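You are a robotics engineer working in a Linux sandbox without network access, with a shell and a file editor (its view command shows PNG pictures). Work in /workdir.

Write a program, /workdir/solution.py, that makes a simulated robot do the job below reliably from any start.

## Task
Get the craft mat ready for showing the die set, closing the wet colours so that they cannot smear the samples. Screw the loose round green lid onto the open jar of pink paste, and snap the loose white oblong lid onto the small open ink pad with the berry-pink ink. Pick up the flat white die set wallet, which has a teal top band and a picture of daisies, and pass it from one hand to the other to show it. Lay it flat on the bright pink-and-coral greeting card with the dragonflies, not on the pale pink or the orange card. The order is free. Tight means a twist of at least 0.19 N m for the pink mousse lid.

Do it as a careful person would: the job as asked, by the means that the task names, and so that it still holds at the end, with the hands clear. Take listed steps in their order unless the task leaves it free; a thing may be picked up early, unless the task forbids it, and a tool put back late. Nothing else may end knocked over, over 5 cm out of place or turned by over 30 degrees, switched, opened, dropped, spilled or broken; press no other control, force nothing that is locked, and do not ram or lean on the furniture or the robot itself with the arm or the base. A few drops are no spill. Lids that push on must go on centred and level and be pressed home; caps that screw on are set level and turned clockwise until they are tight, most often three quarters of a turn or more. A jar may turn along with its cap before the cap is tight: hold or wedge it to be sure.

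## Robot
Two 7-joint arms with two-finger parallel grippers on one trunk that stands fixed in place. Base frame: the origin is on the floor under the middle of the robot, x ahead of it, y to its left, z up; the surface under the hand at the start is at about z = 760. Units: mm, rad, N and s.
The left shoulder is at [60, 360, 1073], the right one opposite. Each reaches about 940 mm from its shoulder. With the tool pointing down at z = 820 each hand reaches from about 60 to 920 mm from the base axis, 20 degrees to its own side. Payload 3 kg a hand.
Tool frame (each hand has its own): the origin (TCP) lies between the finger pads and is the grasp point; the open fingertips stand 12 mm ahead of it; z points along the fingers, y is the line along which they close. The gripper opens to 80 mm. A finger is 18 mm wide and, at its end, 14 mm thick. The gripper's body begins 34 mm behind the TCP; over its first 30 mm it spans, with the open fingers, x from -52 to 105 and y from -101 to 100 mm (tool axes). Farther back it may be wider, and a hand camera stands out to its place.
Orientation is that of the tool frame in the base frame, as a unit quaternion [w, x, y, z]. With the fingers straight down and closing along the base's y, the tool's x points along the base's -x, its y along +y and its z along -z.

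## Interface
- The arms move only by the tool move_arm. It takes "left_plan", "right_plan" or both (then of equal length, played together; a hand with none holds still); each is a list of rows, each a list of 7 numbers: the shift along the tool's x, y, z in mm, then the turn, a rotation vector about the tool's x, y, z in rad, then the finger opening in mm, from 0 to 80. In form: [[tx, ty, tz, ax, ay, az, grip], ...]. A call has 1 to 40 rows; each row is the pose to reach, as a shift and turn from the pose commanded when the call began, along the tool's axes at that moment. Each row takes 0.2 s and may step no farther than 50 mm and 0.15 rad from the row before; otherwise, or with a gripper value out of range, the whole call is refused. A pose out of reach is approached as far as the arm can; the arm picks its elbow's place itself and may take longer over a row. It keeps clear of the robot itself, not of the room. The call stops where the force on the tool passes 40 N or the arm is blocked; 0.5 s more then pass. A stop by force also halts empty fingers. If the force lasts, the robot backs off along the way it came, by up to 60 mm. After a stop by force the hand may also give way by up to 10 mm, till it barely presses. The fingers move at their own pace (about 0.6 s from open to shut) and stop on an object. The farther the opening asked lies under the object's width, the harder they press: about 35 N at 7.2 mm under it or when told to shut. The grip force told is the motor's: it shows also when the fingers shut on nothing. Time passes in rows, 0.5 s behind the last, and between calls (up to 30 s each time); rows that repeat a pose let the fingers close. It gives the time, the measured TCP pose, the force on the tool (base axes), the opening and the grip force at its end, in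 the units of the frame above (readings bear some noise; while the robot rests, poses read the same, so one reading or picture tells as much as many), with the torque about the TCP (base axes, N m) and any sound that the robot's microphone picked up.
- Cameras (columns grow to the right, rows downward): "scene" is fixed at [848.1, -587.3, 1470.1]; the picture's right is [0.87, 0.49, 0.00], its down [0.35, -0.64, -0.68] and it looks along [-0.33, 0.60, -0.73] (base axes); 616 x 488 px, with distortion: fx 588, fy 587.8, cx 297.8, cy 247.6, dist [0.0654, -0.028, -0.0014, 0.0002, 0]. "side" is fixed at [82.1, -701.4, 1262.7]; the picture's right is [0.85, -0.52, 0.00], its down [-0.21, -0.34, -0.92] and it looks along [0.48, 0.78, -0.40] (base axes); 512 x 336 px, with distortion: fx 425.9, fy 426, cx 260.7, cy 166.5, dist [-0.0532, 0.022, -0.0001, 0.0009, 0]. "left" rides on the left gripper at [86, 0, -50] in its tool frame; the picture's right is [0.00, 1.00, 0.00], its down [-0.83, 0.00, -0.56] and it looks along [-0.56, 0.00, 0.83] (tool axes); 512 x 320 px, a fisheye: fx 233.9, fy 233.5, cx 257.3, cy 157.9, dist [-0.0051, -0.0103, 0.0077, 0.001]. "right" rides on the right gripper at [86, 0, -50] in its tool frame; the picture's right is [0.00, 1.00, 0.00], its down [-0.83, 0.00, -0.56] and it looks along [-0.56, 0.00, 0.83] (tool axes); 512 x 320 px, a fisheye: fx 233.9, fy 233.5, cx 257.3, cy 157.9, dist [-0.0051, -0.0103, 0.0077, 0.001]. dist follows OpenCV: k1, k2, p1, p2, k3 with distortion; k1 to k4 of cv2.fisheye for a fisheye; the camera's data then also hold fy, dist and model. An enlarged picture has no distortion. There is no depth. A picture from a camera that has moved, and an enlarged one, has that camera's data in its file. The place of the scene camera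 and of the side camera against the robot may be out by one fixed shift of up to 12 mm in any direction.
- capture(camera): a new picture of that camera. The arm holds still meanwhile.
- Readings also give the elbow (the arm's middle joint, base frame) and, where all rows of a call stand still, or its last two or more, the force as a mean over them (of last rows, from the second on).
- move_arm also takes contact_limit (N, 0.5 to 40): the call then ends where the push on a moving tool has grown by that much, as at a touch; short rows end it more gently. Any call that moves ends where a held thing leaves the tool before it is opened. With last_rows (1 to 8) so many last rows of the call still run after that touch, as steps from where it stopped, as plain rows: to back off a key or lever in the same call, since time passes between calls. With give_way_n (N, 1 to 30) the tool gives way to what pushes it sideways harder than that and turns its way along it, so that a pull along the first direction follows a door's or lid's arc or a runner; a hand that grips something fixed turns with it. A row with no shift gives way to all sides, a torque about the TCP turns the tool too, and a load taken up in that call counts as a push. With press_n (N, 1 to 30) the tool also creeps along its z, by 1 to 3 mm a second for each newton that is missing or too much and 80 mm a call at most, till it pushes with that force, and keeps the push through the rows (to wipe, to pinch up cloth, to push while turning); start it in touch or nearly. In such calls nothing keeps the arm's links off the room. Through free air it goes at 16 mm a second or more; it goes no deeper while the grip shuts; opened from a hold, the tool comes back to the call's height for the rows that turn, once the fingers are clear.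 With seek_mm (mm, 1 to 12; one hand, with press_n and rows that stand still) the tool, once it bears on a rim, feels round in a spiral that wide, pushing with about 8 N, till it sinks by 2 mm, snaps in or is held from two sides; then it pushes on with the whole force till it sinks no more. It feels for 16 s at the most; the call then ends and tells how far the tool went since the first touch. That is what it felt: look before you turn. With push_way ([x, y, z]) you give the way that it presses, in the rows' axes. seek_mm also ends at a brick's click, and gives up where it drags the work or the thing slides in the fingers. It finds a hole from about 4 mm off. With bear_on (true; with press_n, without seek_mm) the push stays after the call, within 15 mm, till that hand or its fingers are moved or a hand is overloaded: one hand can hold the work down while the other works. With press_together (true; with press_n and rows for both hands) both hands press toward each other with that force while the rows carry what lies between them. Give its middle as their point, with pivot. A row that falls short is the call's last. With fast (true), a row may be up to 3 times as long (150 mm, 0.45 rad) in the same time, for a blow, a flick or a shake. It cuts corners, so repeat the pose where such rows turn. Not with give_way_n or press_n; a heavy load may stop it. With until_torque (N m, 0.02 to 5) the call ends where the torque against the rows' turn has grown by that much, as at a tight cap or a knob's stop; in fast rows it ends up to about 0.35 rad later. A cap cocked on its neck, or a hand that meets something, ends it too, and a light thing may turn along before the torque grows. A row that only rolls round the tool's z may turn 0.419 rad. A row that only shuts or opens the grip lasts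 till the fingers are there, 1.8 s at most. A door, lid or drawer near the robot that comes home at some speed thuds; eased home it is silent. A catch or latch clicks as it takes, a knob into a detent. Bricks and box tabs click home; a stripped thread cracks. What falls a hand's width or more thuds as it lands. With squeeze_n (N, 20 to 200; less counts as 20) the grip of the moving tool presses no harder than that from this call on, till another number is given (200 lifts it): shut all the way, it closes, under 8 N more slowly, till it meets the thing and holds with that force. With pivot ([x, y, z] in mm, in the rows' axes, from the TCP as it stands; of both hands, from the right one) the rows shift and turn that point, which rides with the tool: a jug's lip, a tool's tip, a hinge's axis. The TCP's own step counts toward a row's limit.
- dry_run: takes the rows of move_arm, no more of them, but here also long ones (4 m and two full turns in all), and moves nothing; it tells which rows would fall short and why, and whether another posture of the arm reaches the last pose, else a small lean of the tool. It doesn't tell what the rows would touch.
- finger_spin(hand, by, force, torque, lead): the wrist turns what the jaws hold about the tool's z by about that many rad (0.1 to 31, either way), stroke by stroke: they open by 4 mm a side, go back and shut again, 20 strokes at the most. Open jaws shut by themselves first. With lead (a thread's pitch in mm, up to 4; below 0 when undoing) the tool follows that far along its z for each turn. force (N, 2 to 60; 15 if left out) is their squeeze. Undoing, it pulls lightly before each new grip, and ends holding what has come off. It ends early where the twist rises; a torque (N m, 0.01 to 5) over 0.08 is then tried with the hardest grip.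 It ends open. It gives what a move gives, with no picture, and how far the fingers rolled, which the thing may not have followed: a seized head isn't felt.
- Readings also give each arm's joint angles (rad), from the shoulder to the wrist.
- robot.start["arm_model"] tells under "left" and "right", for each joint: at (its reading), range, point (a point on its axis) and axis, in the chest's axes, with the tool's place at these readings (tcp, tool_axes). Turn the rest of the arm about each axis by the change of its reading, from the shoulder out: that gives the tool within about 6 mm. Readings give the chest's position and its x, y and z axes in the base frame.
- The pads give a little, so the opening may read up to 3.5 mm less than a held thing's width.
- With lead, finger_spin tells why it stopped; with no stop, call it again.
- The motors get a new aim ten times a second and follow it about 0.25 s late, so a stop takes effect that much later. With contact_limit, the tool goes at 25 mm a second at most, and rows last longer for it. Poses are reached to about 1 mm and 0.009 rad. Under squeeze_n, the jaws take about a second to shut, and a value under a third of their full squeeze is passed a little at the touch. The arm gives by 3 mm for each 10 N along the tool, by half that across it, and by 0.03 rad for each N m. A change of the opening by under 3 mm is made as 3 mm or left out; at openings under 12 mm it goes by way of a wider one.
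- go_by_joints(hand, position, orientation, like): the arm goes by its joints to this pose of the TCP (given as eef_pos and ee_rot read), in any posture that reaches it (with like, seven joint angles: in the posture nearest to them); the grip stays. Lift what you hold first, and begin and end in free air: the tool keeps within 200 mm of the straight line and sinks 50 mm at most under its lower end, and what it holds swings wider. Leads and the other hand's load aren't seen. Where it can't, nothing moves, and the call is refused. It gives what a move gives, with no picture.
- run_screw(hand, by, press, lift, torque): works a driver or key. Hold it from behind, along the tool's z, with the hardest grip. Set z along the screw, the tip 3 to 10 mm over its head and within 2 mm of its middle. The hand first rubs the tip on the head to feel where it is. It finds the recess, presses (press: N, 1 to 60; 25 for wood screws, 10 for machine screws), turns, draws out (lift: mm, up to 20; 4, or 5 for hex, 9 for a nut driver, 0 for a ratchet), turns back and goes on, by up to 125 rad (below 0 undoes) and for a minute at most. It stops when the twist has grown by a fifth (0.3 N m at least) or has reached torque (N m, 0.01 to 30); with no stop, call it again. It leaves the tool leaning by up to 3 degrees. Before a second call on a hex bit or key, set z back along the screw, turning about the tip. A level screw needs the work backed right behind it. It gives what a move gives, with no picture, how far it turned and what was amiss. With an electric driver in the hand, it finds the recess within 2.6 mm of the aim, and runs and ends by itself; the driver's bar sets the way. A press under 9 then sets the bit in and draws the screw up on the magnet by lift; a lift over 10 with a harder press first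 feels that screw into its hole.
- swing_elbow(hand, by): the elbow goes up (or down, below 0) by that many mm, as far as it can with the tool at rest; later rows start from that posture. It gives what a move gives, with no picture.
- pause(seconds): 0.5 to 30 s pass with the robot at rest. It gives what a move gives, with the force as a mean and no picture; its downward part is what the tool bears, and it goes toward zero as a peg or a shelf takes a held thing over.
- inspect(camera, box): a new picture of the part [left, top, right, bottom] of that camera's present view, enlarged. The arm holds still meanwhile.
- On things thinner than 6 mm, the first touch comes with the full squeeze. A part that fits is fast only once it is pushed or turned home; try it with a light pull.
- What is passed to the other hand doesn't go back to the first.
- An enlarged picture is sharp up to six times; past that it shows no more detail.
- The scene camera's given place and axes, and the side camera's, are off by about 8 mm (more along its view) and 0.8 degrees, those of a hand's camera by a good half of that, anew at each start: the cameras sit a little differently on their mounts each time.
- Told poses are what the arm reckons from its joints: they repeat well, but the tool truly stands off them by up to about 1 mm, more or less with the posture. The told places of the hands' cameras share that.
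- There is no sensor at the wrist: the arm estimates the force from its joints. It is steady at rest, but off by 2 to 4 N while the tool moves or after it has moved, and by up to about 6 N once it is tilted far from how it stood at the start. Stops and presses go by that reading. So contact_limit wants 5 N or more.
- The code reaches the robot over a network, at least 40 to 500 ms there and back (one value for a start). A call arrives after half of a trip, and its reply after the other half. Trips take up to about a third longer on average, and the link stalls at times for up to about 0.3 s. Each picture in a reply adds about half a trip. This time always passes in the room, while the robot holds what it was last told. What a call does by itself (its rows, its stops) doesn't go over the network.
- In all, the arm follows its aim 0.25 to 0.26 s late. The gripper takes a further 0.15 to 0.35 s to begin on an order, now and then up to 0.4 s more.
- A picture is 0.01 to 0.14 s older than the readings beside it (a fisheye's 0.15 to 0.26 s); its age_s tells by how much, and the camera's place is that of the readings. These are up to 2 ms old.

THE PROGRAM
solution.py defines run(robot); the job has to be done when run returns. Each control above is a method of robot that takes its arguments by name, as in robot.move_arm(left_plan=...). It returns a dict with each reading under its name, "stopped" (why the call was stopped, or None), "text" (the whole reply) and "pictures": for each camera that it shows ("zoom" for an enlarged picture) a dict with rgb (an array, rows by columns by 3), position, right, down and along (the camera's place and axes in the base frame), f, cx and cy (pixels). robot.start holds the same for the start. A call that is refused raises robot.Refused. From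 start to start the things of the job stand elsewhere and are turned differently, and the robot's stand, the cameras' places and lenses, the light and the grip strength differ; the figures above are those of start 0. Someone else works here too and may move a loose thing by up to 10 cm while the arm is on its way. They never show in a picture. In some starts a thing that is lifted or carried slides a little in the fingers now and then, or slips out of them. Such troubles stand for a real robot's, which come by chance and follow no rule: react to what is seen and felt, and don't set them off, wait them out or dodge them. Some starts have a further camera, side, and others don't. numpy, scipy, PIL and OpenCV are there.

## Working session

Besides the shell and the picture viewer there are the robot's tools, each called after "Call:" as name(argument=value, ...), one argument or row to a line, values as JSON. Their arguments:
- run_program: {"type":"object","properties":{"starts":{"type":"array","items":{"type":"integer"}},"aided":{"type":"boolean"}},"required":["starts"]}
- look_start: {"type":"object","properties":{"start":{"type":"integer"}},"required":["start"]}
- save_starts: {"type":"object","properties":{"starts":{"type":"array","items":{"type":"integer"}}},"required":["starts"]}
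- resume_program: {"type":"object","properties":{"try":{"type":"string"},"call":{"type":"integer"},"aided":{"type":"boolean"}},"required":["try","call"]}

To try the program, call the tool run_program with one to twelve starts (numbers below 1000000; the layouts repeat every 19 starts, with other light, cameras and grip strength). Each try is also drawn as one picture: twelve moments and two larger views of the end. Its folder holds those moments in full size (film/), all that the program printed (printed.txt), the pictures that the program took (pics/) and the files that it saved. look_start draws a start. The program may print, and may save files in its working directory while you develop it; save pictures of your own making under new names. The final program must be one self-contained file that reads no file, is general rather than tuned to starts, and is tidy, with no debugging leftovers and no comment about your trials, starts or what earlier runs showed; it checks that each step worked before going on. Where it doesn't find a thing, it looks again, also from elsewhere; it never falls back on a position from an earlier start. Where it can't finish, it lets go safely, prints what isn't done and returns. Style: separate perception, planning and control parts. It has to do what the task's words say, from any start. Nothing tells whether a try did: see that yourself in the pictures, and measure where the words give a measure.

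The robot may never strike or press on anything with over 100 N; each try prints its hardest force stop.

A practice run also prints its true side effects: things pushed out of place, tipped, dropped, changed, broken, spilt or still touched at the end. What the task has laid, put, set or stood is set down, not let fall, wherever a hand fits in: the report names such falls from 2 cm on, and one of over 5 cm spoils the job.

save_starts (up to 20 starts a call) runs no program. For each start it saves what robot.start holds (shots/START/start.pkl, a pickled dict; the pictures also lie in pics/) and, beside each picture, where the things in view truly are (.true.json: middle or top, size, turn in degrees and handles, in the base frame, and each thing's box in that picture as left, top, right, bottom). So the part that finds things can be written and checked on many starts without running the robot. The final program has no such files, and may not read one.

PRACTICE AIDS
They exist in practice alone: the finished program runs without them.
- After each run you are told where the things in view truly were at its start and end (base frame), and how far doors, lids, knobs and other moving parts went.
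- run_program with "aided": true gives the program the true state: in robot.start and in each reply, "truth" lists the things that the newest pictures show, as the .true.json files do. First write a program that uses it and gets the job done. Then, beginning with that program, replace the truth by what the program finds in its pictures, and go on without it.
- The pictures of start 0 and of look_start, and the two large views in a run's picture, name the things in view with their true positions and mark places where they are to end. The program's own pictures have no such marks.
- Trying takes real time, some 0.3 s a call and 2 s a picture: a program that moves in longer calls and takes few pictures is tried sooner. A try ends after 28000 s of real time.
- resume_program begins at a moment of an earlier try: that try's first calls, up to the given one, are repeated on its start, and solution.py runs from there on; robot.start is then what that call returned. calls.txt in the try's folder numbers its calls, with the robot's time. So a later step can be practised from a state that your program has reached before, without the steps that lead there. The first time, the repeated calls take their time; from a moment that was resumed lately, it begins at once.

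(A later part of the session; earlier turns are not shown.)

```bash
cd /workdir; cat src/e_arm.py src/f_plan.py src/g_hand.py
```

```text
# ======================================================================================
# Planning: what the arm can reach
# ======================================================================================

class ArmModel:
    """An arm's kinematics, from the robot's own description of it."""

    # Postures far from all joint limits. The right wrist is kept wound back, as it has to turn a lid clockwise.
    EASY = {"left": [0.0, 0.0, 0.0, 1.8, 0.0, 1.3, -0.8], "right": [0.0, 0.0, 0.0, 1.8, 0.0, 1.3, -1.5]}

    def __init__(self, start, side):
        model = start["arm_model"][side]
        chest = Pose(np.array(start["chest position"], float), np.transpose(start["chest axes"]))
        self.at, self.easy = np.array(model["at"]), np.array(self.EASY[side])
        self.low, self.high = np.transpose(model["range"]) + [[0.06], [-0.06]]
        self.points = chest.apply(model["point"])
        self.axes = np.array([unit(chest.R @ axis) for axis in model["axis"]])
        _, y, z = np.array(model["tool_axes"])
        self.tool = chest @ Pose(np.array(model["tcp"], float), axes_from(z, y))

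    def forward(self, joints):
        """The tool's pose, and each joint's point and axis."""
        link, points, axes = Pose(np.zeros(3), np.eye(3)), [], []
        for point, axis, rotation in zip(self.points, self.axes, turn(self.axes * (joints - self.at)[:, None])):
            points.append(link.apply(point))
            axes.append(link.R @ axis)
            link = link @ Pose(point - rotation @ point, rotation)
        return link @ self.tool, np.array(points), np.array(axes)

    def solve(self, pose, joints):
        """The joint angles for the pose that lie near the given ones, or None. The wrist's roll must stay free."""
        for _ in range(60):
            tool, points, axes = self.forward(joints)
            error = np.concatenate([(pose.p - tool.p) / 300, turn_vector(pose.R @ tool.R.T)])
            if np.abs(error).max() < 1e-3:
                return joints if self.low[6] < joints[6] < self.high[6] else None
            jacobian = np.vstack([np.cross(axes, tool.p - points).T / 300, axes.T])
            for _ in range(3):
                step = jacobian.T @ np.linalg.solve(jacobian @ jacobian.T + 1e-3 * np.eye(6), error)
                jacobian[:, ((joints <= self.low) & (step < 0)) | ((joints >= self.high) & (step > 0))] = 0
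            joints = np.clip(joints + step * min(1, 0.4 / (np.abs(step).max() + 1e-9)), self.low, self.high)
        return None

    def strain(self, joints):
        return np.inf if joints is None else np.linalg.norm((joints - self.easy) / (self.high - self.low))

    def posture(self, pose):
        """The easiest joint angles for the pose, or None."""
        found = [self.solve(pose, np.array([0.1, 0, 0, 2, 0, 1.1, roll])) for roll in (-2.8, -0.8, 1.2)]
        return min(found, key=self.strain)

    def arrival(self, path, joints):
        """The joint angles after going along the poses from the given ones, or None."""
        for pose in path:
            if joints is not None:
                joints = self.solve(pose, joints)
        return joints

    def follows(self, path):
        """Whether the arm can go along the poses, beginning in its easiest posture."""
        return self.arrival(path, self.posture(path[0])) is not None

    def easiest_way(self, start, goal, joints):
        """The straight way to the goal, turning the way round that leaves the arm least strained."""
        ways = [line(start, goal, 30, windings) for windings in (0, -1, 1)]
        return min(ways, key=lambda way: self.strain(self.arrival(way, np.clip(joints, self.low, self.high))))


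def line(start, goal, step, windings=0):
    """Poses from start to goal, about step and 0.12 rad apart at most, with whole turns about the upright added."""
    rotation, winding = turn_vector(goal.R @ start.R.T), 2 * np.pi * windings * UP
    count = int(max(np.linalg.norm(goal.p - start.p) / step, np.linalg.norm(rotation + winding) / 0.12)) + 1
    return [Pose(start.p + (goal.p - start.p) * share, turn(winding * share) @ turn(rotation * share) @ start.R)
            for share in np.arange(1, count + 1) / count]


# ======================================================================================
# Planning: where to look from
# ======================================================================================

CARRY_Z = TABLE_Z + 130  # the tool passes over everything on the table at this height
TRAVEL_Z = TABLE_Z + 250  # and changes its posture at this one
SIDES = {"left": 1, "right": -1}

# The camera's place, its azimuth and the tool's lean (degrees) for the views that cover the table.
SURVEY = {"left": [(300, 200, 1130, 180, 0), (540, 330, 1100, 130, 0), (720, 170, 1100, 60, 20),
                   (480, 60, 1120, 240, 10), (400, 150, 1140, 190, 32)],
          "right": [(330, -150, 1100, 180, 0), (560, -330, 1100, 230, 0), (780, -250, 1100, 300, 10),
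                    (760, -50, 1100, 360, 25), (540, -100, 1100, 350, 32), (380, -20, 1130, 300, 30)]}


def camera_at(place, axes):
    return Pose(place - axes @ CAMERA.p, axes)


def parking(side):
    return Pose(np.array([400.0, 420.0 * SIDES[side], 1060.0]), leaning(np.pi, 0))


def survey_poses(side, number):
    """The poses for a survey; each further survey looks from somewhat different places."""
    shift = 45 * heading(2.4 * number) * min(number, 1)
    return [camera_at(np.add(place, shift), leaning(rad(azimuth), rad(lean))) for *place, azimuth, lean in SURVEY[side]]


def overviews(model, side, point):
    """Two poses that look down at a point from different ways, so that glare spoils one at most."""
    ways = rad([(110, 0), (170, 10), (140, 0), (80, 10), (40, 25)])
    choices = [leaning(azimuth * SIDES[side], lean) for azimuth, lean in ways]
    poses = [camera_at(point - 280 * (axes @ CAMERA.R)[:, 2], axes).not_below(TRAVEL_Z) for axes in choices]
    return [pose for pose in poses if model.posture(pose) is not None][:2]


def beside(point, axes):
    """A pose whose camera sees both the point and, next to it, what the fingers hold."""
    return Pose(point + 70 * UP + 55 * np.cross(axes[:, 1], UP), axes)


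# ======================================================================================
# Planning: the lids
# ======================================================================================

HAND_UNDERSIDE = np.array([(x, y, -30) for x in (-32, 0, 32) for y in range(-100, 101, 20)]
                          + [(x, y, -30) for x in (-52, 60, 85, 105) for y in (-20, 0, 20)]
                          + [(0, side * y, z) for side in (-1, 1) for y, z in ((50, 0), (66, -20))], float)
STROKE = rad(55)  # the turn of one stroke of the wrist
FINGERTIP = np.array([-7.0, 0.0, 11.0])  # between the edges with which leant fingers bear on a flat top


def lid_grip(model, relief, lid, pose, lean, wanted):
    """The grip on a lid, as deep as its floor allows, that has most room and is nearest to the wanted azimuth.
    An oblong lid is taken by its ends, which stay free even where its pad stands close beside another."""
    turns = np.arange(0, 2 * np.pi, np.pi / 12) if lid is JAR_LID else pose.yaw + rad([90, -90])
    point = pose.apply((1.2 + 12 * np.cos(lean) + 9 * np.sin(lean) - lid.size[2]) * UP)
    grips = [Pose(point, tilting(pose.R[:, 2]) @ leaning(azimuth, lean)) for azimuth in turns]

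    def cost(grip):
        return relief.overlap(grip.apply(HAND_UNDERSIDE)) + 200 * grip.R[2, 1] ** 2 - 12 * np.cos(grip.yaw - wanted)

    for grip in sorted(grips, key=cost):
        if grip.R[2, 2] < -0.7 and model.follows([grip.not_below(CARRY_Z), grip]):
            return grip
    raise Trouble(f"the {lid.name} is out of reach")


def pad_stance(model, pad):
    """The tool's azimuth and lean over the ink pad, the way round that leaves the wrist most play."""
    for azimuth in sorted(pad.yaw + rad([90, -90]), key=np.sin):
        grip = Pose(pad.p, leaning(azimuth, 0))
        if model.follows([beside(pad.p, grip.R), grip]):
            return azimuth, 0.0
    raise Trouble("the ink pad is out of reach")


def stroke(start, point, angle, drift=np.zeros(3)):
    """Poses that turn clockwise about the upright through a point, while that drifts."""
    shares = np.linspace(0, 1, 9)[1:]
    return [start.swung(point, -share * angle * UP).shifted(share * drift) for share in shares]


def jar_stance(model, jar):
    """The azimuth at which strokes on the jar begin, and the least lean that brings them within reach."""
    bearing = np.arctan2(*(jar.p - model.points[0])[1::-1])
    for lean, azimuth in itertools.product(rad([25, 30, 35, 40]), bearing + rad([25, 10, -10])):
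        start = Pose(jar.p + 25 * UP + 10 * heading(bearing), leaning(azimuth, lean))
        if model.follows([beside(jar.p, start.R), start.raised(20), *stroke(start, start.p, STROKE)]):
            return azimuth, lean
    raise Trouble("the jar is out of reach")


def lid_home(lid, vessel, place, held):
    """Where the lid comes to rest on its open vessel, turned as little as may be from how it is held."""
    yaw = place.yaw + np.round((held.yaw - place.yaw) / vessel.period) * vessel.period if vessel.period else held.yaw
    return Pose.level(*place.p + lid.size[2] / 2 * UP, yaw)


def sits_on(lid, pose, place):
    """Whether a lid in this pose is centred, level and over the rim of the vessel at that place."""
    shift = pose.p - place.p
    return np.linalg.norm(shift[:2]) < 10 and pose.tilt < rad(3) and 0 < shift[2] < lid.size[2] - 2.5


# ======================================================================================
# Planning: the wallet
# ======================================================================================

SHOWING_LIFT = 100.0  # how high over its rack the wallet is shown and passed
# How far inside the wallet's edge the hands hold it. In the left hand the edge has to lie on the
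# finger pad's face, from where it can slide down when the wallet is laid.
BITES = {"right": 14.0, "left": 6.0}
SKID = 3.0  # how far the wallet moves on as it slides off the finger


def way_across(wallet, direction):
    """The wallet's own axis that is nearest to a direction, and its extent along and across that axis."""
    index = np.argmax(np.abs(direction @ wallet.R[:, :2]))
    return wallet.R[:, index] * np.sign(direction @ wallet.R[:, index]), WALLET.size[index], WALLET.size[1 - index]


def edge_grip(wallet, side, end=0):
    """A flat grip on the edge that faces an arm, in its middle or near an end, with the camera towards the robot."""
    inward, depth, length = way_across(wallet, -SIDES[side] * LEFT)
    normal = wallet.R[:, 2]
    point = wallet.p - normal * WALLET.size[2] / 2 - inward * (depth / 2 - BITES[side])
    point += np.cross(normal, inward) * end * (length / 2 - 32)
    return Pose(point, axes_from(inward, -SIDES[side] * normal))


def tipped(pose, wallet, side, angle):
    """The pose swung up about the wallet's edge that is farthest from an arm."""
    inward, depth, _ = way_across(wallet, -SIDES[side] * LEFT)
    return pose.swung(wallet.p + inward * depth / 2, angle * np.cross(UP, inward))


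def overhang_grip(views, wallet):
    """The flat grip for the right hand at the corner that has most room for a finger under it."""
    def room(grip):
        return room_under(views, wallet, plane_points(grip.shifted(-40 * UP), (15, 15), 3))

    grip = max((edge_grip(wallet, "right", end) for end in (-1, 1)), key=room)
    log('  room', [room(edge_grip(wallet, "right", end)) for end in (-1, 1)])  #DEV
    if room(grip) < 0.5 or wallet.p[2] < TABLE_Z + 60:
        raise Trouble("no corner of the wallet stands free")
    return grip


def laying(card, held):
    """For a wallet held in the left hand: the tool's pose that sets its far edge on the card, and the poses
    along which the lower finger, once opened, lets its near edge down. The last step is brisk, so that the
    finger leaves the wallet behind."""
    choices = [Pose.level(*card.p + 4 * UP, card.yaw + quarter * np.pi / 2) for quarter in range(4)]
    wallet = min(choices, key=lambda pose: (pose @ held.inverse()).R[1, 2])
    inward, depth, _ = way_across(wallet, -LEFT)
    wallet = wallet.shifted(-SKID * inward)
    slope, steep = rad(37), rad(60)
    start = tipped(wallet @ held.inverse(), wallet, "left", slope)

    def near_edge(angle):
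        return tipped(wallet.shifted(-inward * depth / 2), wallet, "left", angle).p

    opened = slope - np.arcsin(OPEN / 2 / depth)
    rest = start.inverse().apply(near_edge(opened))
    lowest = np.arcsin((8 + (12 - rest[2]) * np.sin(steep)) / depth)
    path = []
    for share in np.linspace(0, 1, 13)[1:]:
        axes = turn(share * (steep - slope) * np.cross(UP, inward)) @ start.R
        path.append(Pose(near_edge(opened + share * (lowest - opened)) - axes @ rest, axes))
    return start, path + [path[-1], path[-1].shifted(3 * UP - 45 * inward)]


def lies_on(wallet, card):
    return wallet.near(card, 25) and wallet.tilt < rad(7)


def dragging(model, relief, wallet, card):
    """The left tool's pose that presses on a lying wallet, if possible beside the card so that this stays
    behind, and the shift that brings the wallet to the card's middle."""
    if wallet.tilt > rad(7) or not wallet.near(card, 70):
        raise Trouble("the wallet lies where the fingers cannot get it")
    shift = (card.p - wallet.p) * [1, 1, 0]
    spots = wallet.apply([(x, y, 12) for x in (-60, 0, 60) for y in (-40, 0, 40)])
    starts = [Pose(spot, leaning(azimuth, 0)) for spot in spots for azimuth in rad([90, 135, 180, 225])]

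    def cost(start):
        hand = np.vstack([start.shifted(share * shift).apply(HAND_UNDERSIDE) for share in (0, 0.5, 1)])
        return relief.overlap(hand) + (start.p - wallet.p) @ unit(shift)

    for start in sorted(starts, key=cost):
        if model.follows([start.not_below(TRAVEL_Z), start, start.shifted(shift)]):
            return start, shift
    raise Trouble("the wallet is out of reach")


# ======================================================================================
# Control: one hand
# ======================================================================================

class Hand:
    """Moves one arm by poses in the base frame, and takes its camera's pictures."""

    def __init__(self, robot, side):
        self.robot, self.side = robot, side
        self.model = ArmModel(robot.start, side)
        self.reply = robot.start
        self.aim = self.tcp  # the pose last commanded
        self.opening = OPEN  # the opening last commanded
        self.load, self.source = None, None  # the thing held, and the pose at which it was taken
        self.mount, self.cast = np.zeros(6), np.ones(3)

    def read(self, name):
        return np.array(self.reply[f"{self.side}_{name}"], float)

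    @property
    def tcp(self):
        return Pose(self.read("eef_pos"), Rotation.from_quat(np.roll(self.read("ee_rot"), -1)).as_matrix())

    @property
    def width(self):
        return float(self.read("grip_width"))

    def heard(self, sound):
        return any(sound in text for text in self.reply["text"].splitlines() if text.startswith("heard"))

    def wait(self, seconds):
        self.reply = self.robot.pause(seconds=seconds)

    def play(self, poses, openings=None, **options):
        """Plays the poses as the rows of one call. Returns whether it ran to its end."""
        openings = np.broadcast_to(self.opening if openings is None else openings, len(poses))
        steps = [self.aim.inverse() @ pose for pose in poses]
        rows = [np.hstack([step.p, turn_vector(step.R), opening]).tolist() for step, opening in zip(steps, openings)]
        self.reply = self.robot.move_arm(**{f"{self.side}_plan": rows}, **options)
        self.aim, self.opening = self.tcp if self.reply["stopped"] else poses[-1], float(openings[-1])
        log_call(self, poses[-1], options)  #DEV
        return not self.reply["stopped"]

    def follow(self, path, **options):
        return all(self.play(path[first:first + 20], **options) for first in range(0, len(path), 20))

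    def glide(self, path):
        """Follows a path through free air. If the arm falls short, the next move starts from where it truly is."""
        if not self.follow(path):
            raise Trouble(f"the {self.side} arm {self.reply['stopped']}")
        if not self.tcp.near(self.aim, 1.3, 0.012):
            self.aim = self.tcp

    def move(self, goal, step=40.0, slack=4.0):
        """Goes straight to the goal."""
        for _ in range(3):
            if self.tcp.near(goal, 1.3, 0.012) and self.aim.near(goal, 0.3, 0.003):
                return
            self.glide(line(self.aim, goal, step))
        if not self.tcp.near(goal, slack, slack / 100):
            raise Trouble(f"the {self.side} arm cannot reach its goal")

    def cross(self, goal):
        """Goes straight over the things on the table, where the hand is free to turn either way round."""
        self.glide(self.model.easiest_way(self.aim, goal, self.read("joint angles")))
        self.move(goal)

    def withdraw(self):
        """Draws back from what it is at, and goes up to where it may change its posture."""
        if self.aim.p[2] < TRAVEL_Z - 40:
            self.move(self.aim.shifted(-40 * self.aim.R[:, 2]), 15, 30)
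        self.move(self.aim.not_below(TRAVEL_Z), slack=80)

    def feel(self, goal, force, step=5.0):
        """Goes slowly towards the goal. Returns whether it touched something on the way.
        The reading of the force is rough, so a touch counts only when it comes again at the same place."""
        for count in range(4):
            before = self.tcp
            if self.follow(line(self.aim, goal, step), contact_limit=force):
                return False
            if "force" not in self.reply["stopped"]:
                raise Trouble(f"the {self.side} arm {self.reply['stopped']}")
            if count and self.tcp.near(before, 2):
                break
        return True

    def press(self, path, force):
        """Follows the path while pushing down."""
        return self.play(path, press_n=force, push_way=(-self.aim.R.T @ UP).tolist())

    def approach(self, goal):
        """Goes to a pose near the table, over whatever stands in between."""
        if not goal.near(self.aim.raised(goal.p[2] - self.aim.p[2]), 20, 0.2):
            self.move(self.aim.not_below(CARRY_Z))
            self.cross(goal.not_below(CARRY_Z))
        if goal.p[2] < self.aim.p[2] - 10 and self.feel(goal, 12, 20.0):
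            raise Trouble(f"something is in the {self.side} hand's way")
        self.move(goal, 25)

    def travel(self, goal):
        """Changes posture high over the table, to a pose over the goal."""
        self.move(self.aim.not_below(TRAVEL_Z), slack=80)
        goal = goal.not_below(TRAVEL_Z)
        joints = self.model.posture(goal)
        if joints is None:
            raise Trouble(f"the {self.side} arm cannot reach its goal")
        quaternion = np.roll(Rotation.from_matrix(goal.R).as_quat(), 1)
        try:
            self.reply = self.robot.go_by_joints(hand=self.side, position=goal.p.tolist(),
                                                 orientation=quaternion.tolist(), like=joints.tolist())
            self.aim = self.tcp if self.reply["stopped"] else goal
            log_call(self, goal, 'joints')  #DEV
        except self.robot.Refused:
            self.cross(goal)
        self.move(goal)

    def park(self):
        if self.load:
            self.approach(Pose(parking(self.side).p - 100 * UP, self.aim.R))
        elif not self.aim.near(parking(self.side), 5, 0.1):
            self.travel(parking(self.side))

    def grip(self, opening, rows=1):
        """Opens or shuts the fingers, gently if it is spread over many rows."""
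        self.play([self.aim] * (rows + 1), np.append(np.linspace(self.width, opening, rows + 1)[1:], opening))

    def holds(self, thing):
        """Whether the shut fingers stand as far apart as they should on this thing."""
        meant = thing.size[2] if thing is WALLET else thing.size[0]
        return max(meant - 6, 1.0) < self.width < meant + 6

    def take(self, thing, rows=1):
        self.grip(0, rows)
        if not self.holds(thing):
            raise Trouble(f"the {self.side} hand has missed the {thing.name}")
        self.load, self.source = thing, self.aim

    def release(self, rows=1):
        self.grip(OPEN, rows)
        self.load = None

    def look(self):
        picture = self.robot.capture(camera=self.side)["pictures"][self.side]
        return View(picture, self.width, self.mount, self.cast)

    def enlarge(self, view, middle, radius):
        """A closer picture of a ball in the view that the camera has now."""
        height, width = view.rgb.shape[:2]
        half = view.focal[0] * np.arcsin(min(radius / np.linalg.norm(middle - view.camera.p), 0.9))
        pixel = np.clip(view.project(middle), 0, [width, height])
        box = np.clip([pixel - half, pixel + half], 0, [width, height]).astype(int).ravel().tolist()
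        picture = self.robot.inspect(camera=self.side, box=box)["pictures"]["zoom"]
        return View(picture, self.width, self.mount, self.cast)

    def sight(self, thing, expected, half, tilt=1e-4):
        """The exact pose of a small thing near the expected one, from a plain and an enlarged picture, or None."""
        view = self.look()
        rough = find_thing([view], thing, expected, half, tilt)
        return rough and measure_thing([self.enlarge(view, rough.p, thing.size[0] / 2 + 12)], thing, rough, tilt)

    def look_down_at(self, point):
        """Two views from high over a point."""
        views = []
        for pose in overviews(self.model, self.side, point):
            self.travel(pose)
            views.append(self.look())
        if not views:
            raise Trouble(f"the {self.side} arm cannot reach a place to look from")
        return views

    def overview(self, thing, expected, tilt):
        """The exact pose of a large thing near the expected one, or None."""
        views = self.look_down_at(expected.p)
        rough = find_thing(views, thing, expected, 130, tilt)
        return rough and measure_thing(views, thing, rough, tilt)
```

```bash
cd /workdir; cat src/h_job.py
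```

```text
# ======================================================================================
# Control: the job
# ======================================================================================

TIGHT = 0.19  # N m
ATTEMPTS = 6


class Job:
    """The steps of the job. Each can be called again after a Trouble, and goes on from how things stand."""

    def __init__(self, robot):
        self.left, self.right = Hand(robot, "left"), Hand(robot, "right")
        self.places = {}  # where each thing was last seen
        self.lost = set(THINGS)  # the things that have to be looked for
        self.surveys, self.views, self.relief = 0, [], None
        self.snapped = False  # whether the ink pad's lid has been heard to snap
        self.loose_top = None  # the height of the jar's lid before it was turned
        self.held = None  # the wallet's pose in the left hand's frame, once it has been passed

    # ---- Keeping track of the things ----

    def survey(self):
        """Looks over the whole table with the empty hands for all that is lost."""
        self.views = []
        for hand, other in ((self.left, self.right), (self.right, self.left)):
            if not hand.load:
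                other.park()
                self.views += self.tour(hand)
        self.surveys += 1
        self.relief = Relief(self.views)
        for thing in list(self.lost):
            self.note(thing, find_anywhere(self.views, thing))
        if WALLET not in self.lost:
            self.relief.add(WALLET, self.places[WALLET])

    def tour(self, hand):
        """One hand's views for a survey. The first ones also tell how its camera sits and sees grey."""
        views = []
        for pose in survey_poses(hand.side, self.surveys):
            if hand.model.posture(pose) is not None:
                hand.travel(pose)
                views.append(hand.look())
        if self.surveys == 0:
            hand.mount, hand.cast = calibrate_mount(views), colour_cast([view.picture for view in views])
            log('mount', hand.side, hand.mount * [1, 1, 1, 1e3, 1e3, 1e3], hand.cast)  #DEV
        return [View(view.picture, view.opening, hand.mount, hand.cast) for view in views]

    def note(self, thing, pose):
        if pose is None:
            self.lost.add(thing)
        else:
            self.lost.discard(thing)
            self.places[thing] = pose

    def place(self, thing):
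        if thing in self.lost:
            self.survey()
        if thing in self.lost:
            raise Trouble(f"the {thing.name} is not to be seen")
        return self.places[thing]

    def locate(self, thing, stance, tilt=1e-4):
        """Measures a small thing from the right hand's pose that stance gives for its place. If it is not
        there, looks for it from higher up and follows it."""
        hand = self.right
        for attempt in range(5):
            expected = self.place(thing)
            hand.approach(stance(expected).shifted(5 * attempt * heading(2.4 * attempt)))
            seen = hand.sight(thing, expected, 60, tilt)
            if seen and stance(seen).near(stance(expected), 12, 0.3):
                self.note(thing, seen)
                return seen
            log('MOVED', thing.name, expected, seen)  #DEV
            if seen is None:
                hand.withdraw()
                seen = find_anywhere(hand.look_down_at(expected.p), thing, expected.p, 150)
            self.note(thing, seen)
        self.lost.add(thing)
        raise Trouble(f"the {thing.name} cannot be measured")

    # ---- Lids ----

    def pick_lid(self, lid, azimuth, lean):
        hand = self.right

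        def grip_on(pose):
            return lid_grip(hand.model, self.relief, lid, pose, lean, azimuth)

        above = grip_on(self.place(lid))
        self.left.park()
        hand.travel(above)
        seen = self.locate(lid, lambda pose: grip_on(pose).raised(50), 0.1)
        if seen.p[2] < TABLE_Z + lid.size[2] - 4:
            raise Trouble(f"the {lid.name} lies upside down")
        grip = grip_on(seen)
        hand.approach(grip.raised(30))
        if hand.feel(grip, 6, 3.0):
            if not hand.tcp.near(grip, 7):
                raise Trouble(f"something is in the way at the {lid.name}")
            hand.play([hand.aim.raised(1)])
        hand.take(lid)
        hand.move(grip.raised(40), 15)

    def see_held(self, lid):
        hand = self.right
        held = hand.sight(lid, Pose.level(*hand.tcp.p - 3 * UP, 0), 20, 0.1)
        if held is None or not hand.holds(lid):
            raise Trouble(f"the {lid.name} is not to be seen in the hand")
        return held

    def set_lid(self, lid, vessel, stance):
        """Brings the lid to its vessel and lowers it over the rim, with the tool as stance gives it.
        If it stops too high, a look tells whether it rests on the rim or has only slid in the fingers."""
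        hand = self.right
        azimuth, lean = stance(hand.model, self.place(vessel))
        if hand.load is not lid:
            self.pick_lid(lid, azimuth, lean)
        for attempt in range(5):
            place = self.locate(vessel, lambda pose: beside(pose.p, leaning(*stance(hand.model, pose))))
            held = self.see_held(lid)
            home = lid_home(lid, vessel, place, held).shifted(0.5 * attempt * heading(2.4 * attempt))
            goal = home @ held.inverse() @ hand.tcp
            hand.move(goal.raised(45), 20)
            hand.move(goal.raised(14), 15)
            touched = hand.feel(goal.raised(-5), 6, 2.0)
            log('TOUCH', lid.name, touched, hand.tcp.p - goal.p, self.see_held(lid).p - place.p)  #DEV
            if touched and (hand.tcp.p[2] < goal.p[2] + 3.3 or sits_on(lid, self.see_held(lid), place)):
                self.note(lid, home)
                return
            hand.move(hand.aim.raised(40), 15)
        raise Trouble(f"the {lid.name} does not go over the rim")

    def leave_lid(self):
        """Opens the fingers and lifts them off a lid."""
        hand = self.right
        if hand.load:
            hand.release()
        hand.move(hand.aim.raised(30), 12)
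        if hand.opening < OPEN:
            hand.release()

    def see_lid(self, lid, axes):
        return self.locate(lid, lambda pose: Pose(pose.p + 50 * UP, axes), 0.05)

    def is_seated(self, lid, vessel, stance):
        """Whether the lid is seen to sit on its vessel."""
        if self.right.load or not self.place(lid).near(self.place(vessel), 25):
            return False
        pose = self.see_lid(lid, leaning(*stance(self.right.model, self.places[vessel])))
        log('SEAT', lid.name, pose.p - self.places[vessel].p, np.degrees(pose.tilt))  #DEV
        return sits_on(lid, pose, self.places[vessel])

    def check_seat(self, lid, vessel, stance):
        if not self.is_seated(lid, vessel, stance):
            raise Trouble(f"the {lid.name} does not sit on its place")

    def bear_on(self, point, axes, force):
        """Presses the fingertips on a lid's top, to either side of this point."""
        hand = self.right
        tip = FINGERTIP * [np.sign(axes[2, 0].round(2)), 1, 1]
        hand.grip(46)
        hand.move(Pose(point + 5 * UP - axes @ tip, axes), 15)
        hand.press([hand.aim] * 10, force)

    def close_ink_pad(self):
        """Presses the lid home in the grip and, if it has not been heard to snap, again with the fingertips."""
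        hand = self.right
        if not self.is_seated(PAD_LID, INK_PAD, pad_stance):
            self.set_lid(PAD_LID, INK_PAD, pad_stance)
            hand.press([hand.aim] * 10, 22)
            self.snapped = hand.heard("snap")
            hand.press([hand.aim] * 6, 1)
            self.leave_lid()
            self.check_seat(PAD_LID, INK_PAD, pad_stance)
        if not self.snapped:
            self.bear_on(self.places[PAD_LID].p, leaning(*pad_stance(hand.model, self.places[INK_PAD])), 30)
            self.snapped = hand.heard("snap")
            self.leave_lid()
            self.check_seat(PAD_LID, INK_PAD, pad_stance)

    def close_jar(self):
        if self.loose_top is None:
            if not self.is_seated(JAR_LID, JAR, jar_stance):
                self.set_lid(JAR_LID, JAR, jar_stance)
                self.leave_lid()
                self.check_seat(JAR_LID, JAR, jar_stance)
            self.loose_top = self.places[JAR_LID].p[2]
        self.screw_down(leaning(*jar_stance(self.right.model, self.places[JAR])))

    def screw_down(self, axes):
        """Turns the lid under the fingertips, whose push also holds the jar against the mat, until it has
        sunk along its thread and is tight.

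        The reading of the torque has an unknown offset that stays the same at rest. So a stroke's twist
        is at least what the reading falls by while the arm rests and the jar creeps out from under it.
        """
        hand, twist = self.right, 0.0
        for _ in range(15):
            lid = self.see_lid(JAR_LID, axes)
            log('LID', lid.p - self.places[JAR].p, 'sunk', round(self.loose_top - lid.p[2], 1), 'twist', round(twist, 2))  #DEV
            if twist >= TIGHT and lid.p[2] < self.loose_top - 1.2 and lid.tilt < rad(3):
                return
            self.bear_on(lid.p, axes, 30)
            homeward = np.clip((self.places[JAR].p - lid.p) * [1, 1, 0], -3, 3)
            hand.press(stroke(hand.aim, lid.p, STROKE if twist < TIGHT / 2 else STROKE / 4, homeward), 30)
            twist = hand.read("wrist_torque")[2]
            hand.wait(5)
            twist -= hand.read("wrist_torque")[2]
            self.leave_lid()
        raise Trouble(f"the {JAR_LID.name} has not been felt to come tight")

    # ---- The wallet ----

    def check_wallet(self, hand, expected, tilt):
        """The wallet's pose, as this hand sees it from above."""
        self.note(WALLET, hand.overview(WALLET, expected, tilt))
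        if WALLET in self.lost:
            raise Trouble("the wallet is not where it should be")
        return self.places[WALLET]

    def pick_wallet(self):
        """Takes the wallet by a corner that overhangs its rack, while the other hand watches from above."""
        hand = self.right
        expected = self.place(WALLET)
        flat = overhang_grip(self.views, expected)
        grip = tipped(flat, expected, "right", np.arcsin((TABLE_Z + 111 - flat.p[2]) / 135))
        self.left.park()
        hand.travel(grip.shifted(50 * AHEAD - 60 * flat.R[:, 2]))
        hand.move(grip.shifted(-60 * flat.R[:, 2]), 25)
        wallet = self.check_wallet(self.left, expected, 1e-4)
        if not wallet.near(expected, 12, 0.1):
            self.lost.add(WALLET)
            raise Trouble("the wallet has moved")
        flat, grip = (wallet @ expected.inverse() @ pose for pose in (flat, grip))
        if hand.feel(grip, 8):
            raise Trouble("something is in the way at the wallet")
        hand.take(WALLET, 8)
        self.left.park()
        hand.move(grip.raised(30), 10)
        hand.move(flat.raised(SHOWING_LIFT), 15)
        self.note(WALLET, wallet.raised(SHOWING_LIFT))

    def pass_wallet(self):
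        giver, taker = self.right, self.left
        wallet = self.check_wallet(taker, self.places[WALLET], 0.1)
        grip = edge_grip(wallet, "left")
        taker.travel(grip.shifted(120 * LEFT + 100 * UP))
        taker.move(grip.shifted(-50 * grip.R[:, 2]), 30)
        if taker.feel(grip, 8):
            raise Trouble("something is in the way at the wallet")
        taker.take(WALLET, 4)
        self.held = grip.inverse() @ wallet
        giver.release()
        giver.move(giver.aim.shifted(-100 * LEFT), 20)

    def lay_wallet(self):
        hand = self.left
        self.held = hand.tcp.inverse() @ self.check_wallet(self.right, hand.tcp @ self.held, 0.1)
        self.right.park()
        for _ in range(4):
            expected = self.place(CARD)
            hand.move(laying(expected, self.held)[0].raised(70), 20)
            self.note(CARD, find_thing([hand.look()], CARD, expected, 130))
            if CARD not in self.lost and self.places[CARD].near(expected, 10):
                break
        self.set_wallet_down(self.place(CARD))

    def set_wallet_down(self, card):
        hand = self.left
        start, path = laying(card, self.held)
        hand.move(start.raised(20), 15)
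        hand.feel(start.raised(2), 6, 3.0)
        hand.release(8)
        self.note(WALLET, card)
        hand.follow(line(hand.aim, start, 3.0) + path)
        hand.move(hand.aim.shifted(30 * LEFT + 120 * UP), 25)

    def drag_wallet(self, wallet):
        """Slides a wallet that lies flat, but off the card's middle, to there under the fingertips."""
        hand = self.left
        start, shift = dragging(hand.model, self.relief, wallet, self.place(CARD))
        hand.travel(start)
        hand.grip(30)
        hand.move(start.raised(10), 25)
        hand.press([hand.aim] * 10, 6)
        hand.press(line(hand.aim, hand.aim.shifted(shift), 8), 6)
        hand.withdraw()
        hand.release()
        self.note(WALLET, wallet.shifted(shift))

    def show_wallet(self):
        self.place(CARD)
        if self.right.load is not WALLET and self.left.load is not WALLET:
            if self.held is None or self.place(WALLET).p[2] > TABLE_Z + 60:
                self.pick_wallet()
        if self.right.load is WALLET:
            self.pass_wallet()
        if self.left.load is WALLET:
            self.lay_wallet()
        self.right.park()
        for _ in range(3):
            wallet = self.check_wallet(self.left, self.places[WALLET], 0.05)
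            log('LAID', wallet, self.places[CARD])  #DEV
            if lies_on(wallet, self.places[CARD]):
                return
            self.drag_wallet(wallet)
        raise Trouble("the wallet does not lie flat on the card")

    # ---- After a trouble ----

    def recover(self):
        """Notices what has slipped out of a hand, and gets the empty hands open and clear."""
        for hand in (self.right, self.left):
            hand.wait(1)
            if hand.load and hand.holds(hand.load):
                continue
            if hand.load:
                self.lost.add(hand.load)
            hand.release()
            hand.withdraw()

    def let_go(self):
        """Sets down what is still held: back where it was taken, or the wallet, once passed, on the card."""
        self.recover()
        hand = self.right
        if hand.load:
            self.lost.add(hand.load)
            hand.approach(hand.source.raised(20))
            hand.feel(hand.source, 6)
            hand.release(6)
            hand.withdraw()
        if self.left.load:
            hand.park()
            self.set_wallet_down(self.places[CARD])


def attempt(robot, action):
    """Does an action. Returns what went wrong, or None."""
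    try:
        action()
    except (Trouble, robot.Refused) as trouble:
        log('TROUBLE', action.__name__, trouble)  #DEV
        return str(trouble)
    return None


def run(robot):
    log_start(robot)  #DEV
    job = Job(robot)
    steps = {"snapping the lid on the ink pad": job.close_ink_pad,
             "screwing the lid tight on the jar": job.close_jar,
             "showing the wallet and laying it on the card": job.show_wallet}
    steps = only(steps)  #DEV
    for name, step in steps.items():
        for count in range(1, ATTEMPTS + 1):
            trouble = attempt(robot, step)
            if trouble is None:
                break
            attempt(robot, job.let_go if count % 3 == 0 else job.recover)
        else:
            print(f"Not done: {name} ({trouble}).")
    for hand in (job.left, job.right):
        attempt(robot, hand.park)
    log_end(robot)  #DEV
```

```bash
cd /workdir; sed -n 54,100p runs/028_start403/log.txt | cut -c1-260; echo; sed -n 54,80p runs/028_start407/log.txt | cut -c1-260
```

```text
 55   96.7     . r <[ 450.4    0.4 1010.2] yaw 44.9 tilt 154.9> miss 0.3 0.003 w 80.0 0.1 F [ 1.5  2.4 -2.1] q [ 0.5 -0.1  0.3  2.5  0.1  0.3 -3.3] joints  
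 56  104.7     . r <[450.7   0.4 824.1] yaw 44.9 tilt 154.9> miss 0.5 0.003 w 80.0 0.1 F [ 0.1  1.8 -0.7] q [ 0.7  0.4  0.   2.5 -0.1 -0.2 -3.1] contact_limit=12  
 57  104.7   find green lid 0.95 <[451.3  -1.4 772. ] yaw 0.2 tilt 0.0>
 58  104.7   measure green lid 0.99 <[450.9  -1.  773.3] yaw 0.1 tilt 0.2>
 59  106.3     . r <[451.1  -1.1 805.9] yaw 44.9 tilt 154.9> miss 0.4 0.006 w 80.0 0.0 F [-0.3  0.9 -2.3] q [ 0.7  0.5 -0.   2.5 -0.1 -0.3 -3.1] contact_limit=12  
 60  109.2     . r <[450.8  -1.2 775.7] yaw 44.9 tilt 154.9> miss 0.2 0.006 w 80.0 0.0 F [-1.7  3.1 -2. ] q [ 0.7  0.6 -0.   2.5 -0.1 -0.3 -3.1] contact_limit=6  
 61  111.1     . r <[450.8  -1.2 775.8] yaw 44.9 tilt 154.9> miss 0.3 0.006 w 68.2 31.1 F [-1.8  3.2 -1.8] q [ 0.7  0.6 -0.   2.5 -0.1 -0.3 -3.1]   
 62  112.3     . r <[450.7  -1.2 815.5] yaw 44.9 tilt 154.9> miss 0.3 0.006 w 68.2 31.1 F [-0.1  2.4 -1.2] q [ 0.7  0.4 -0.   2.5 -0.2 -0.2 -3.1]   
 63  113.2     . r <[450.9  -1.  889.3] yaw 44.9 tilt 155.2> miss 0.7 0.005 w 68.2 30.8 F [-0.3  1.8 -2.1] q [ 0.5  0.2  0.2  2.6 -0.2 -0.1 -3. ]   
 64  117.8     . r <[579.9 -52.6 890.1] yaw -91.2 tilt 154.8> miss 0.8 0.007 w 68.2 31.1 F [ 2.7 -0.8 -0.1] q [ 1.5  0.9 -1.   1.8  0.4  1.1 -1.2]   
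 65  122.4     . r <[ 709.5 -105.9  890.4] yaw 132.1 tilt 154.8> miss 0.6 0.005 w 68.2 30.8 F [-0.7  1.7 -1.8] q [ 0.9  1.1 -1.   1.3  1.1  1.6  0.7]   
 66  125.6     . r <[ 793.1 -140.3  890.3] yaw 43.8 tilt 155.1> miss 0.5 0.006 w 68.2 31.1 F [ 0.6  2.4 -1.5] q [ 1.   1.1 -1.1  1.5  1.5  1.   1.9]   
 67  127.1     . r <[ 792.8 -140.   865.9] yaw 43.7 tilt 155.0> miss 0.3 0.004 w 68.2 31.0 F [-0.1  3.  -1.4] q [ 1.   1.2 -1.1  1.5  1.5  0.9  1.9] contact_limit=12  
 68  127.1   find open jar 0.95 <[ 832.9 -103.4  795.9] yaw -0.0 tilt 0.0>
 69  127.1   measure open jar 0.84 <[ 832.7 -104.2  802.2] yaw 0.6 tilt 0.0>
 70  127.1   find green lid 0.9 <[ 794.2 -139.9  862.9] yaw 0.0 tilt 0.0>
 71  127.1   measure green lid 0.99 <[ 793.9 -141.   862.7] yaw -1.2 tilt 0.4>
 72  128.9     . r <[ 831.4 -103.6  857.2] yaw 43.6 tilt 154.8> miss 0.5 0.004 w 68.2 31.3 F [-1.3  1.6 -3.7] q [ 0.9  1.3 -1.   1.2  1.5  1.   2. ]   
 73  130.1     . r <[ 831.9 -102.6  826.3] yaw 43.6 tilt 154.8> miss 0.6 0.004 w 68.2 31.0 F [ 0.2  2.3 -1.6] q [ 0.9  1.3 -1.   1.2  1.5  0.9  2. ]   
 74  132.8     . r <[ 831.6 -103.3  811.5] yaw 43.6 tilt 154.8> miss 4.4 0.004 w 68.2 30.9 F [ 1.9  0.8 -1.4] q [ 0.9  1.3 -1.   1.2  1.5  0.9  2. ] contact_limit=6 STOP stopped in row 10 (right hand): the force on the tool changed by as much as was asked; the
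 75  134.3     . r <[ 831.9 -103.2  811.6] yaw 43.5 tilt 154.9> miss 4.5 0.002 w 68.2 30.3 F [ 2.1  2.9 -1.1] q [ 0.9  1.3 -1.   1.2  1.5  0.9  2. ] contact_limit=6 STOP stopped in row 3 (right hand): the force on the tool changed by as much as was asked; the 
 76  134.3   find green lid 0.91 <[ 833.3 -103.1  808.6] yaw 0.0 tilt 0.0>
 77  134.3   measure green lid 0.99 <[ 832.6 -104.   808.7] yaw -1.2 tilt 0.1>
 77  134.3 TOUCH green lid True [ 0.29 -0.06 -0.54] [-0.13  0.18  6.48]
 78  135.9     . r <[ 831.9 -103.2  811.6] yaw 43.5 tilt 154.9> miss 0.0 0.0 w 80.0 0.1 F [ 2.5  3.  -1.5] q [ 0.9  1.3 -1.   1.2  1.5  0.9  2. ]   
 79  137.0     . r <[ 831.2 -102.8  841.3] yaw 43.4 tilt 154.8> miss 0.9 0.003 w 80.0 0.1 F [-1.   2.4 -3.9] q [ 0.9  1.3 -1.   1.2  1.5  0.9  2. ]   
 80  137.8     . r <[ 832.6 -104.1  858.2] yaw 43.5 tilt 154.9> miss 0.8 0.006 w 80.0 0.0 F [-0.7  2.  -2.8] q [ 0.9  1.3 -1.   1.2  1.5  1.   2.1]   
 81  137.8   find green lid 0.95 <[ 832.4 -103.2  809. ] yaw -1.2 tilt 0.0>
 82  137.8   measure green lid 0.99 <[ 832.7 -103.7  809.1] yaw -1.2 tilt 0.2>
 82  137.8 SEAT green lid [0.   0.51 6.84] 0.2328235996402678
 83  138.9     . r <[ 832.5 -104.2  858.4] yaw 43.5 tilt 154.9> miss 0.9 0.006 w 80.0 0.1 F [-0.5  2.1 -1.9] q [ 0.9  1.3 -1.   1.2  1.5  1.   2.1]   
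 84  138.9   find green lid 0.95 <[ 832.4 -102.7  809.1] yaw -1.2 tilt 0.2>
 85  138.9   measure green lid 0.99 <[ 832.7 -103.9  809.1] yaw -1.2 tilt 0.2>
 85  138.9 LID [-0.06  0.23  6.84] sunk -0.0 twist 0.0
 86  140.6     . r <[ 832.8 -103.7  858.6] yaw 43.6 tilt 155.3> miss 0.5 0.007 w 46.0 0.0 F [-0.5  2.7 -2. ] q [ 0.9  1.3 -1.   1.2  1.5  1.   2.1]   
 87  141.8     . r <[ 833.3 -103.1  827. ] yaw 43.6 tilt 155.3> miss 0.7 0.007 w 46.0 0.1 F [-1.1  1.7 -2. ] q [ 0.9  1.3 -1.   1.2  1.5  0.9  2.1]   
 88  144.3     . r <[ 834.8 -102.5  823.7] yaw 43.6 tilt 154.7> miss 3.4 0.007 w 46.0 0.1 F [-7.2 -0.4 30.1] q [ 0.9  1.3 -1.   1.2  1.5  0.9  2. ] press_n=30  
 89  145.1     . r <[ 834.8 -102.7  823.7] yaw 42.1 tilt 154.1> miss 3.8 0.938 w 46.0 0.0 F [-4.4  1.2 28.8] q [ 0.9  1.3 -1.   1.2  1.5  0.9  2.1] press_n=30  right hand out of reach, approached as far as the arm can: row 1 (row 1: joint 7 at its end (1 is at
 91  151.8     . r <[ 833.2 -102.9  824.4] yaw 41.9 tilt 154.9> miss 32.7 0.936 w 46.0 0.1 F [ 0.8  3.  -0.5] q [ 0.9  1.3 -1.1  1.2  1.6  0.9  2.1]   right hand out of reach, approached as far as the arm can: row 3 (row 3: joint 7 at its end (1 is at the shou
 92  152.6     . r <[ 833.2 -102.9  824.5] yaw 42.0 tilt 154.9> miss 32.6 0.938 w 46.0 0.7 F [ 0.5  2.7 -1. ] q [ 0.9  1.3 -1.1  1.2  1.6  0.9  2.1]   right hand out of reach, approached as far as the arm can: row 1 (row 1: joint 7 at its end (1 is at the shou
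 93  153.3     . r <[ 833.2 -102.9  824.5] yaw 42.0 tilt 154.9> miss 32.6 0.938 w 46.0 0.2 F [ 0.5  2.7 -1.1] q [ 0.9  1.3 -1.1  1.2  1.6  0.9  2.1]   right hand out of reach, approached as far as the arm can: row 1 (row 1: joint 7 at its end (1 is at the shou
 93  153.3 TROUBLE close_jar the right arm cannot reach its goal
 95  156.5     . r <[ 833.2 -102.9  824.4] yaw 42.0 tilt 154.9> miss 0.1 0.0 w 80.0 0.1 F [ 0.3  2.7 -1.4] q [ 0.9  1.3 -1.1  1.2  1.6  0.9  2.1]   
 96  157.7     . r <[ 821.1 -114.   860.4] yaw 42.0 tilt 154.9> miss 0.6 0.0 w 80.0 0.1 F [-0.1  1.4 -0.6] q [ 1.   1.3 -1.1  1.3  1.5  1.   2. ]   
 97  158.9     . r <[ 820.4 -113.9  935.1] yaw 42.0 tilt 154.9> miss 74.9 0.0 w 80.0 0.1 F [-0.3  1.9 -2.9] q [ 1.   1.3 -1.3  1.3  1.6  1.1  2.1]   right hand out of reach, approached as far as the arm can: row 3 (row 3: joint 7 at its end (1 is at the should
 98  159.7     . r <[ 820.5 -114.1  941.2] yaw 42.0 tilt 154.9> miss 68.8 0.0 w 80.0 0.0 F [-0.7  2.  -1.9] q [ 1.   1.2 -1.3  1.3  1.5  1.1  2.1]   right hand out of reach, approached as far as the arm can: row 1 (row 1: joint 7 at its end (1 is at the should
 99  160.4     . r <[ 819.7 -113.1  948.1] yaw 42.6 tilt 154.8> miss 61.9 0.011 w 80.0 0.0 F [ 0.4  2.6 -1.7] q [ 1.   1.2 -1.3  1.3  1.5  1.1  2.1]   right hand out of reach, approached as far as the arm can: row 1 (row 1: joint 7 at its end (1 is at the shou

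 55  100.7     . r <[ 449.4    0.3 1009.5] yaw 45.0 tilt 155.1> miss 0.6 0.002 w 79.9 0.0 F [ 2.   0.2 -0.8] q [ 0.5 -0.1  0.3  2.5  0.1  0.3 -3.3] joints  
 56  108.8     . r <[449.8   0.1 825.9] yaw 44.9 tilt 155.0> miss 0.6 0.003 w 79.9 0.3 F [1.5 0.2 1.3] q [ 0.7  0.4  0.   2.5 -0.1 -0.2 -3.1] contact_limit=12  
 57  108.8   find green lid 0.96 <[450.4  -0.4 773.1] yaw -0.2 tilt 0.0>
 58  108.8   measure green lid 0.99 <[450.4  -1.1 773.3] yaw 0.1 tilt 0.3>
 59  111.0     . r <[450.5  -1.1 805.5] yaw 45.0 tilt 154.8> miss 0.3 0.004 w 79.9 0.1 F [1.1 0.3 1.7] q [ 0.7  0.5 -0.   2.5 -0.1 -0.3 -3.1] contact_limit=12  
 60  113.9     . r <[450.2  -0.8 775.4] yaw 45.1 tilt 154.8> miss 0.5 0.003 w 79.9 0.0 F [1.6 1.  0.5] q [ 0.7  0.6 -0.   2.5 -0.1 -0.3 -3.1] contact_limit=6  
 61  115.3     . r <[450.4  -0.9 775.5] yaw 45.0 tilt 154.8> miss 0.3 0.004 w 68.0 38.2 F [1.3 1.  0.3] q [ 0.7  0.6 -0.   2.5 -0.1 -0.3 -3.1]   
 62  116.6     . r <[450.3  -1.2 816. ] yaw 45.0 tilt 154.9> miss 0.3 0.003 w 68.0 38.0 F [ 0.9  0.7 -1.3] q [ 0.7  0.4 -0.   2.5 -0.2 -0.2 -3. ]   
 63  117.6     . r <[450.2  -0.9 890.3] yaw 45.1 tilt 154.9> miss 0.4 0.002 w 68.0 37.7 F [ 1.2  1.1 -2.2] q [ 0.6  0.2  0.1  2.6 -0.2 -0.1 -3. ]   
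 64  122.3     . r <[587.5 -46.  890. ] yaw -91.1 tilt 154.9> miss 0.5 0.003 w 67.1 34.5 F [0.3 1.  1.3] q [ 1.4  0.9 -1.   1.7  0.4  1.2 -1.2]   
 65  127.0     . r <[724.2 -92.3 889.5] yaw 132.8 tilt 154.7> miss 0.9 0.005 w 67.1 34.6 F [1.5 0.3 0.8] q [ 0.8  1.1 -0.9  1.2  1.1  1.6  0.7]   
 66  130.2     . r <[ 813.1 -121.   890. ] yaw 44.4 tilt 155.1> miss 0.3 0.003 w 67.1 35.1 F [ 0.2  1.  -1. ] q [ 1.   1.2 -1.   1.4  1.4  1.   2. ]   
 67  131.7     . r <[ 812.6 -121.   868.4] yaw 44.5 tilt 155.0> miss 0.2 0.004 w 67.1 34.9 F [2.1 1.1 0.3] q [ 1.   1.2 -1.   1.4  1.5  0.9  2. ] contact_limit=12  
 68  131.7   find open jar 0.98 <[853.3 -82.8 798.5] yaw -0.1 tilt 0.0>
 69  131.7   measure open jar 0.95 <[852.5 -83.3 802.1] yaw 0.1 tilt 0.0>
 70  131.7   find green lid 0.82 <[ 815.3 -118.3  865.4] yaw 170.0 tilt 0.0>
 71  131.7   measure green lid 1.0 <[ 813.9 -120.7  863.5] yaw 172.2 tilt 0.5>
 72  134.3     . r <[840.2 -93.8 861.2] yaw 44.4 tilt 154.8> miss 15.2 0.005 w 67.1 34.8 F [ 0.   0.3 -0.8] q [ 0.9  1.4 -1.1  1.2  1.6  1.   2.1]   right hand out of reach, approached as far as the arm can: row 3 (row 3: joint 7 at its end (1 is at the should
 73  135.1     . r <[841.4 -93.1 861.6] yaw 44.5 tilt 154.7> miss 13.9 0.002 w 67.1 35.0 F [ 0.5  1.1 -0.9] q [ 0.9  1.4 -1.1  1.1  1.6  1.   2.1]   right hand out of reach, approached as far as the arm can: row 1 (row 1: joint 7 at its end (1 is at the should
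 74  135.9     . r <[841.3 -93.  861.8] yaw 44.5 tilt 154.7> miss 14.0 0.002 w 67.1 35.2 F [ 0.4  1.3 -1.1] q [ 0.9  1.4 -1.1  1.1  1.6  1.   2.1]   right hand out of reach, approached as far as the arm can: row 1 (row 1: joint 7 at its end (1 is at the should
 74  135.9 TROUBLE close_jar the right arm cannot reach its goal
 77  140.3     . l <[ 400.1  420.1 1059.9] yaw 179.9 tilt 179.8> miss 0.2 0.004 w 79.9 0.0 F [ 0.  -0.7 -1.7] q [-0.3 -0.6  0.1  2.7  0.1  1.1 -0.2]   
 78  141.4     . r <[840.9 -93.2 874.5] yaw 45.1 tilt 154.4> miss 15.5 0.011 w 67.1 34.8 F [ 0.9 -0.4  0.3] q [ 0.9  1.3 -1.2  1.2  1.6  1.   2.1]   right hand out of reach, approached as far as the arm can: row 1 (row 1: joint 7 at its end (1 is at the should
 79  142.2     . r <[840.8 -93.2 877.4] yaw 45.1 tilt 154.4> miss 12.6 0.011 w 67.1 35.0 F [ 0.6  0.6 -1.7] q [ 0.9  1.3 -1.2  1.2  1.6  1.   2.1]   right hand out of reach, approached as far as the arm can: row 1 (row 1: joint 7 at its end (1 is at the should
 80  143.1     . r <[840.9 -93.2 879.6] yaw 45.1 tilt 154.4> miss 10.4 0.011 w 67.1 34.1 F [ 1.2 -0.3 -2.4] q [ 0.9  1.3 -1.2  1.2  1.6  1.1  2.1]   right hand out of reach, approached as far as the arm can: row 1 (row 1: joint 7 at its end (1 is at the should
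 80  143.1 TROUBLE close_jar the right arm cannot reach its goal
 83  147.4     . l <[ 400.1  420.1 1060. ] yaw 179.9 tilt 179.8> miss 0.1 0.004 w 79.9 0.0 F [-0.2 -0.4 -1.5] q [-0.3 -0.6  0.1  2.7  0.1  1.1 -0.2]   
```

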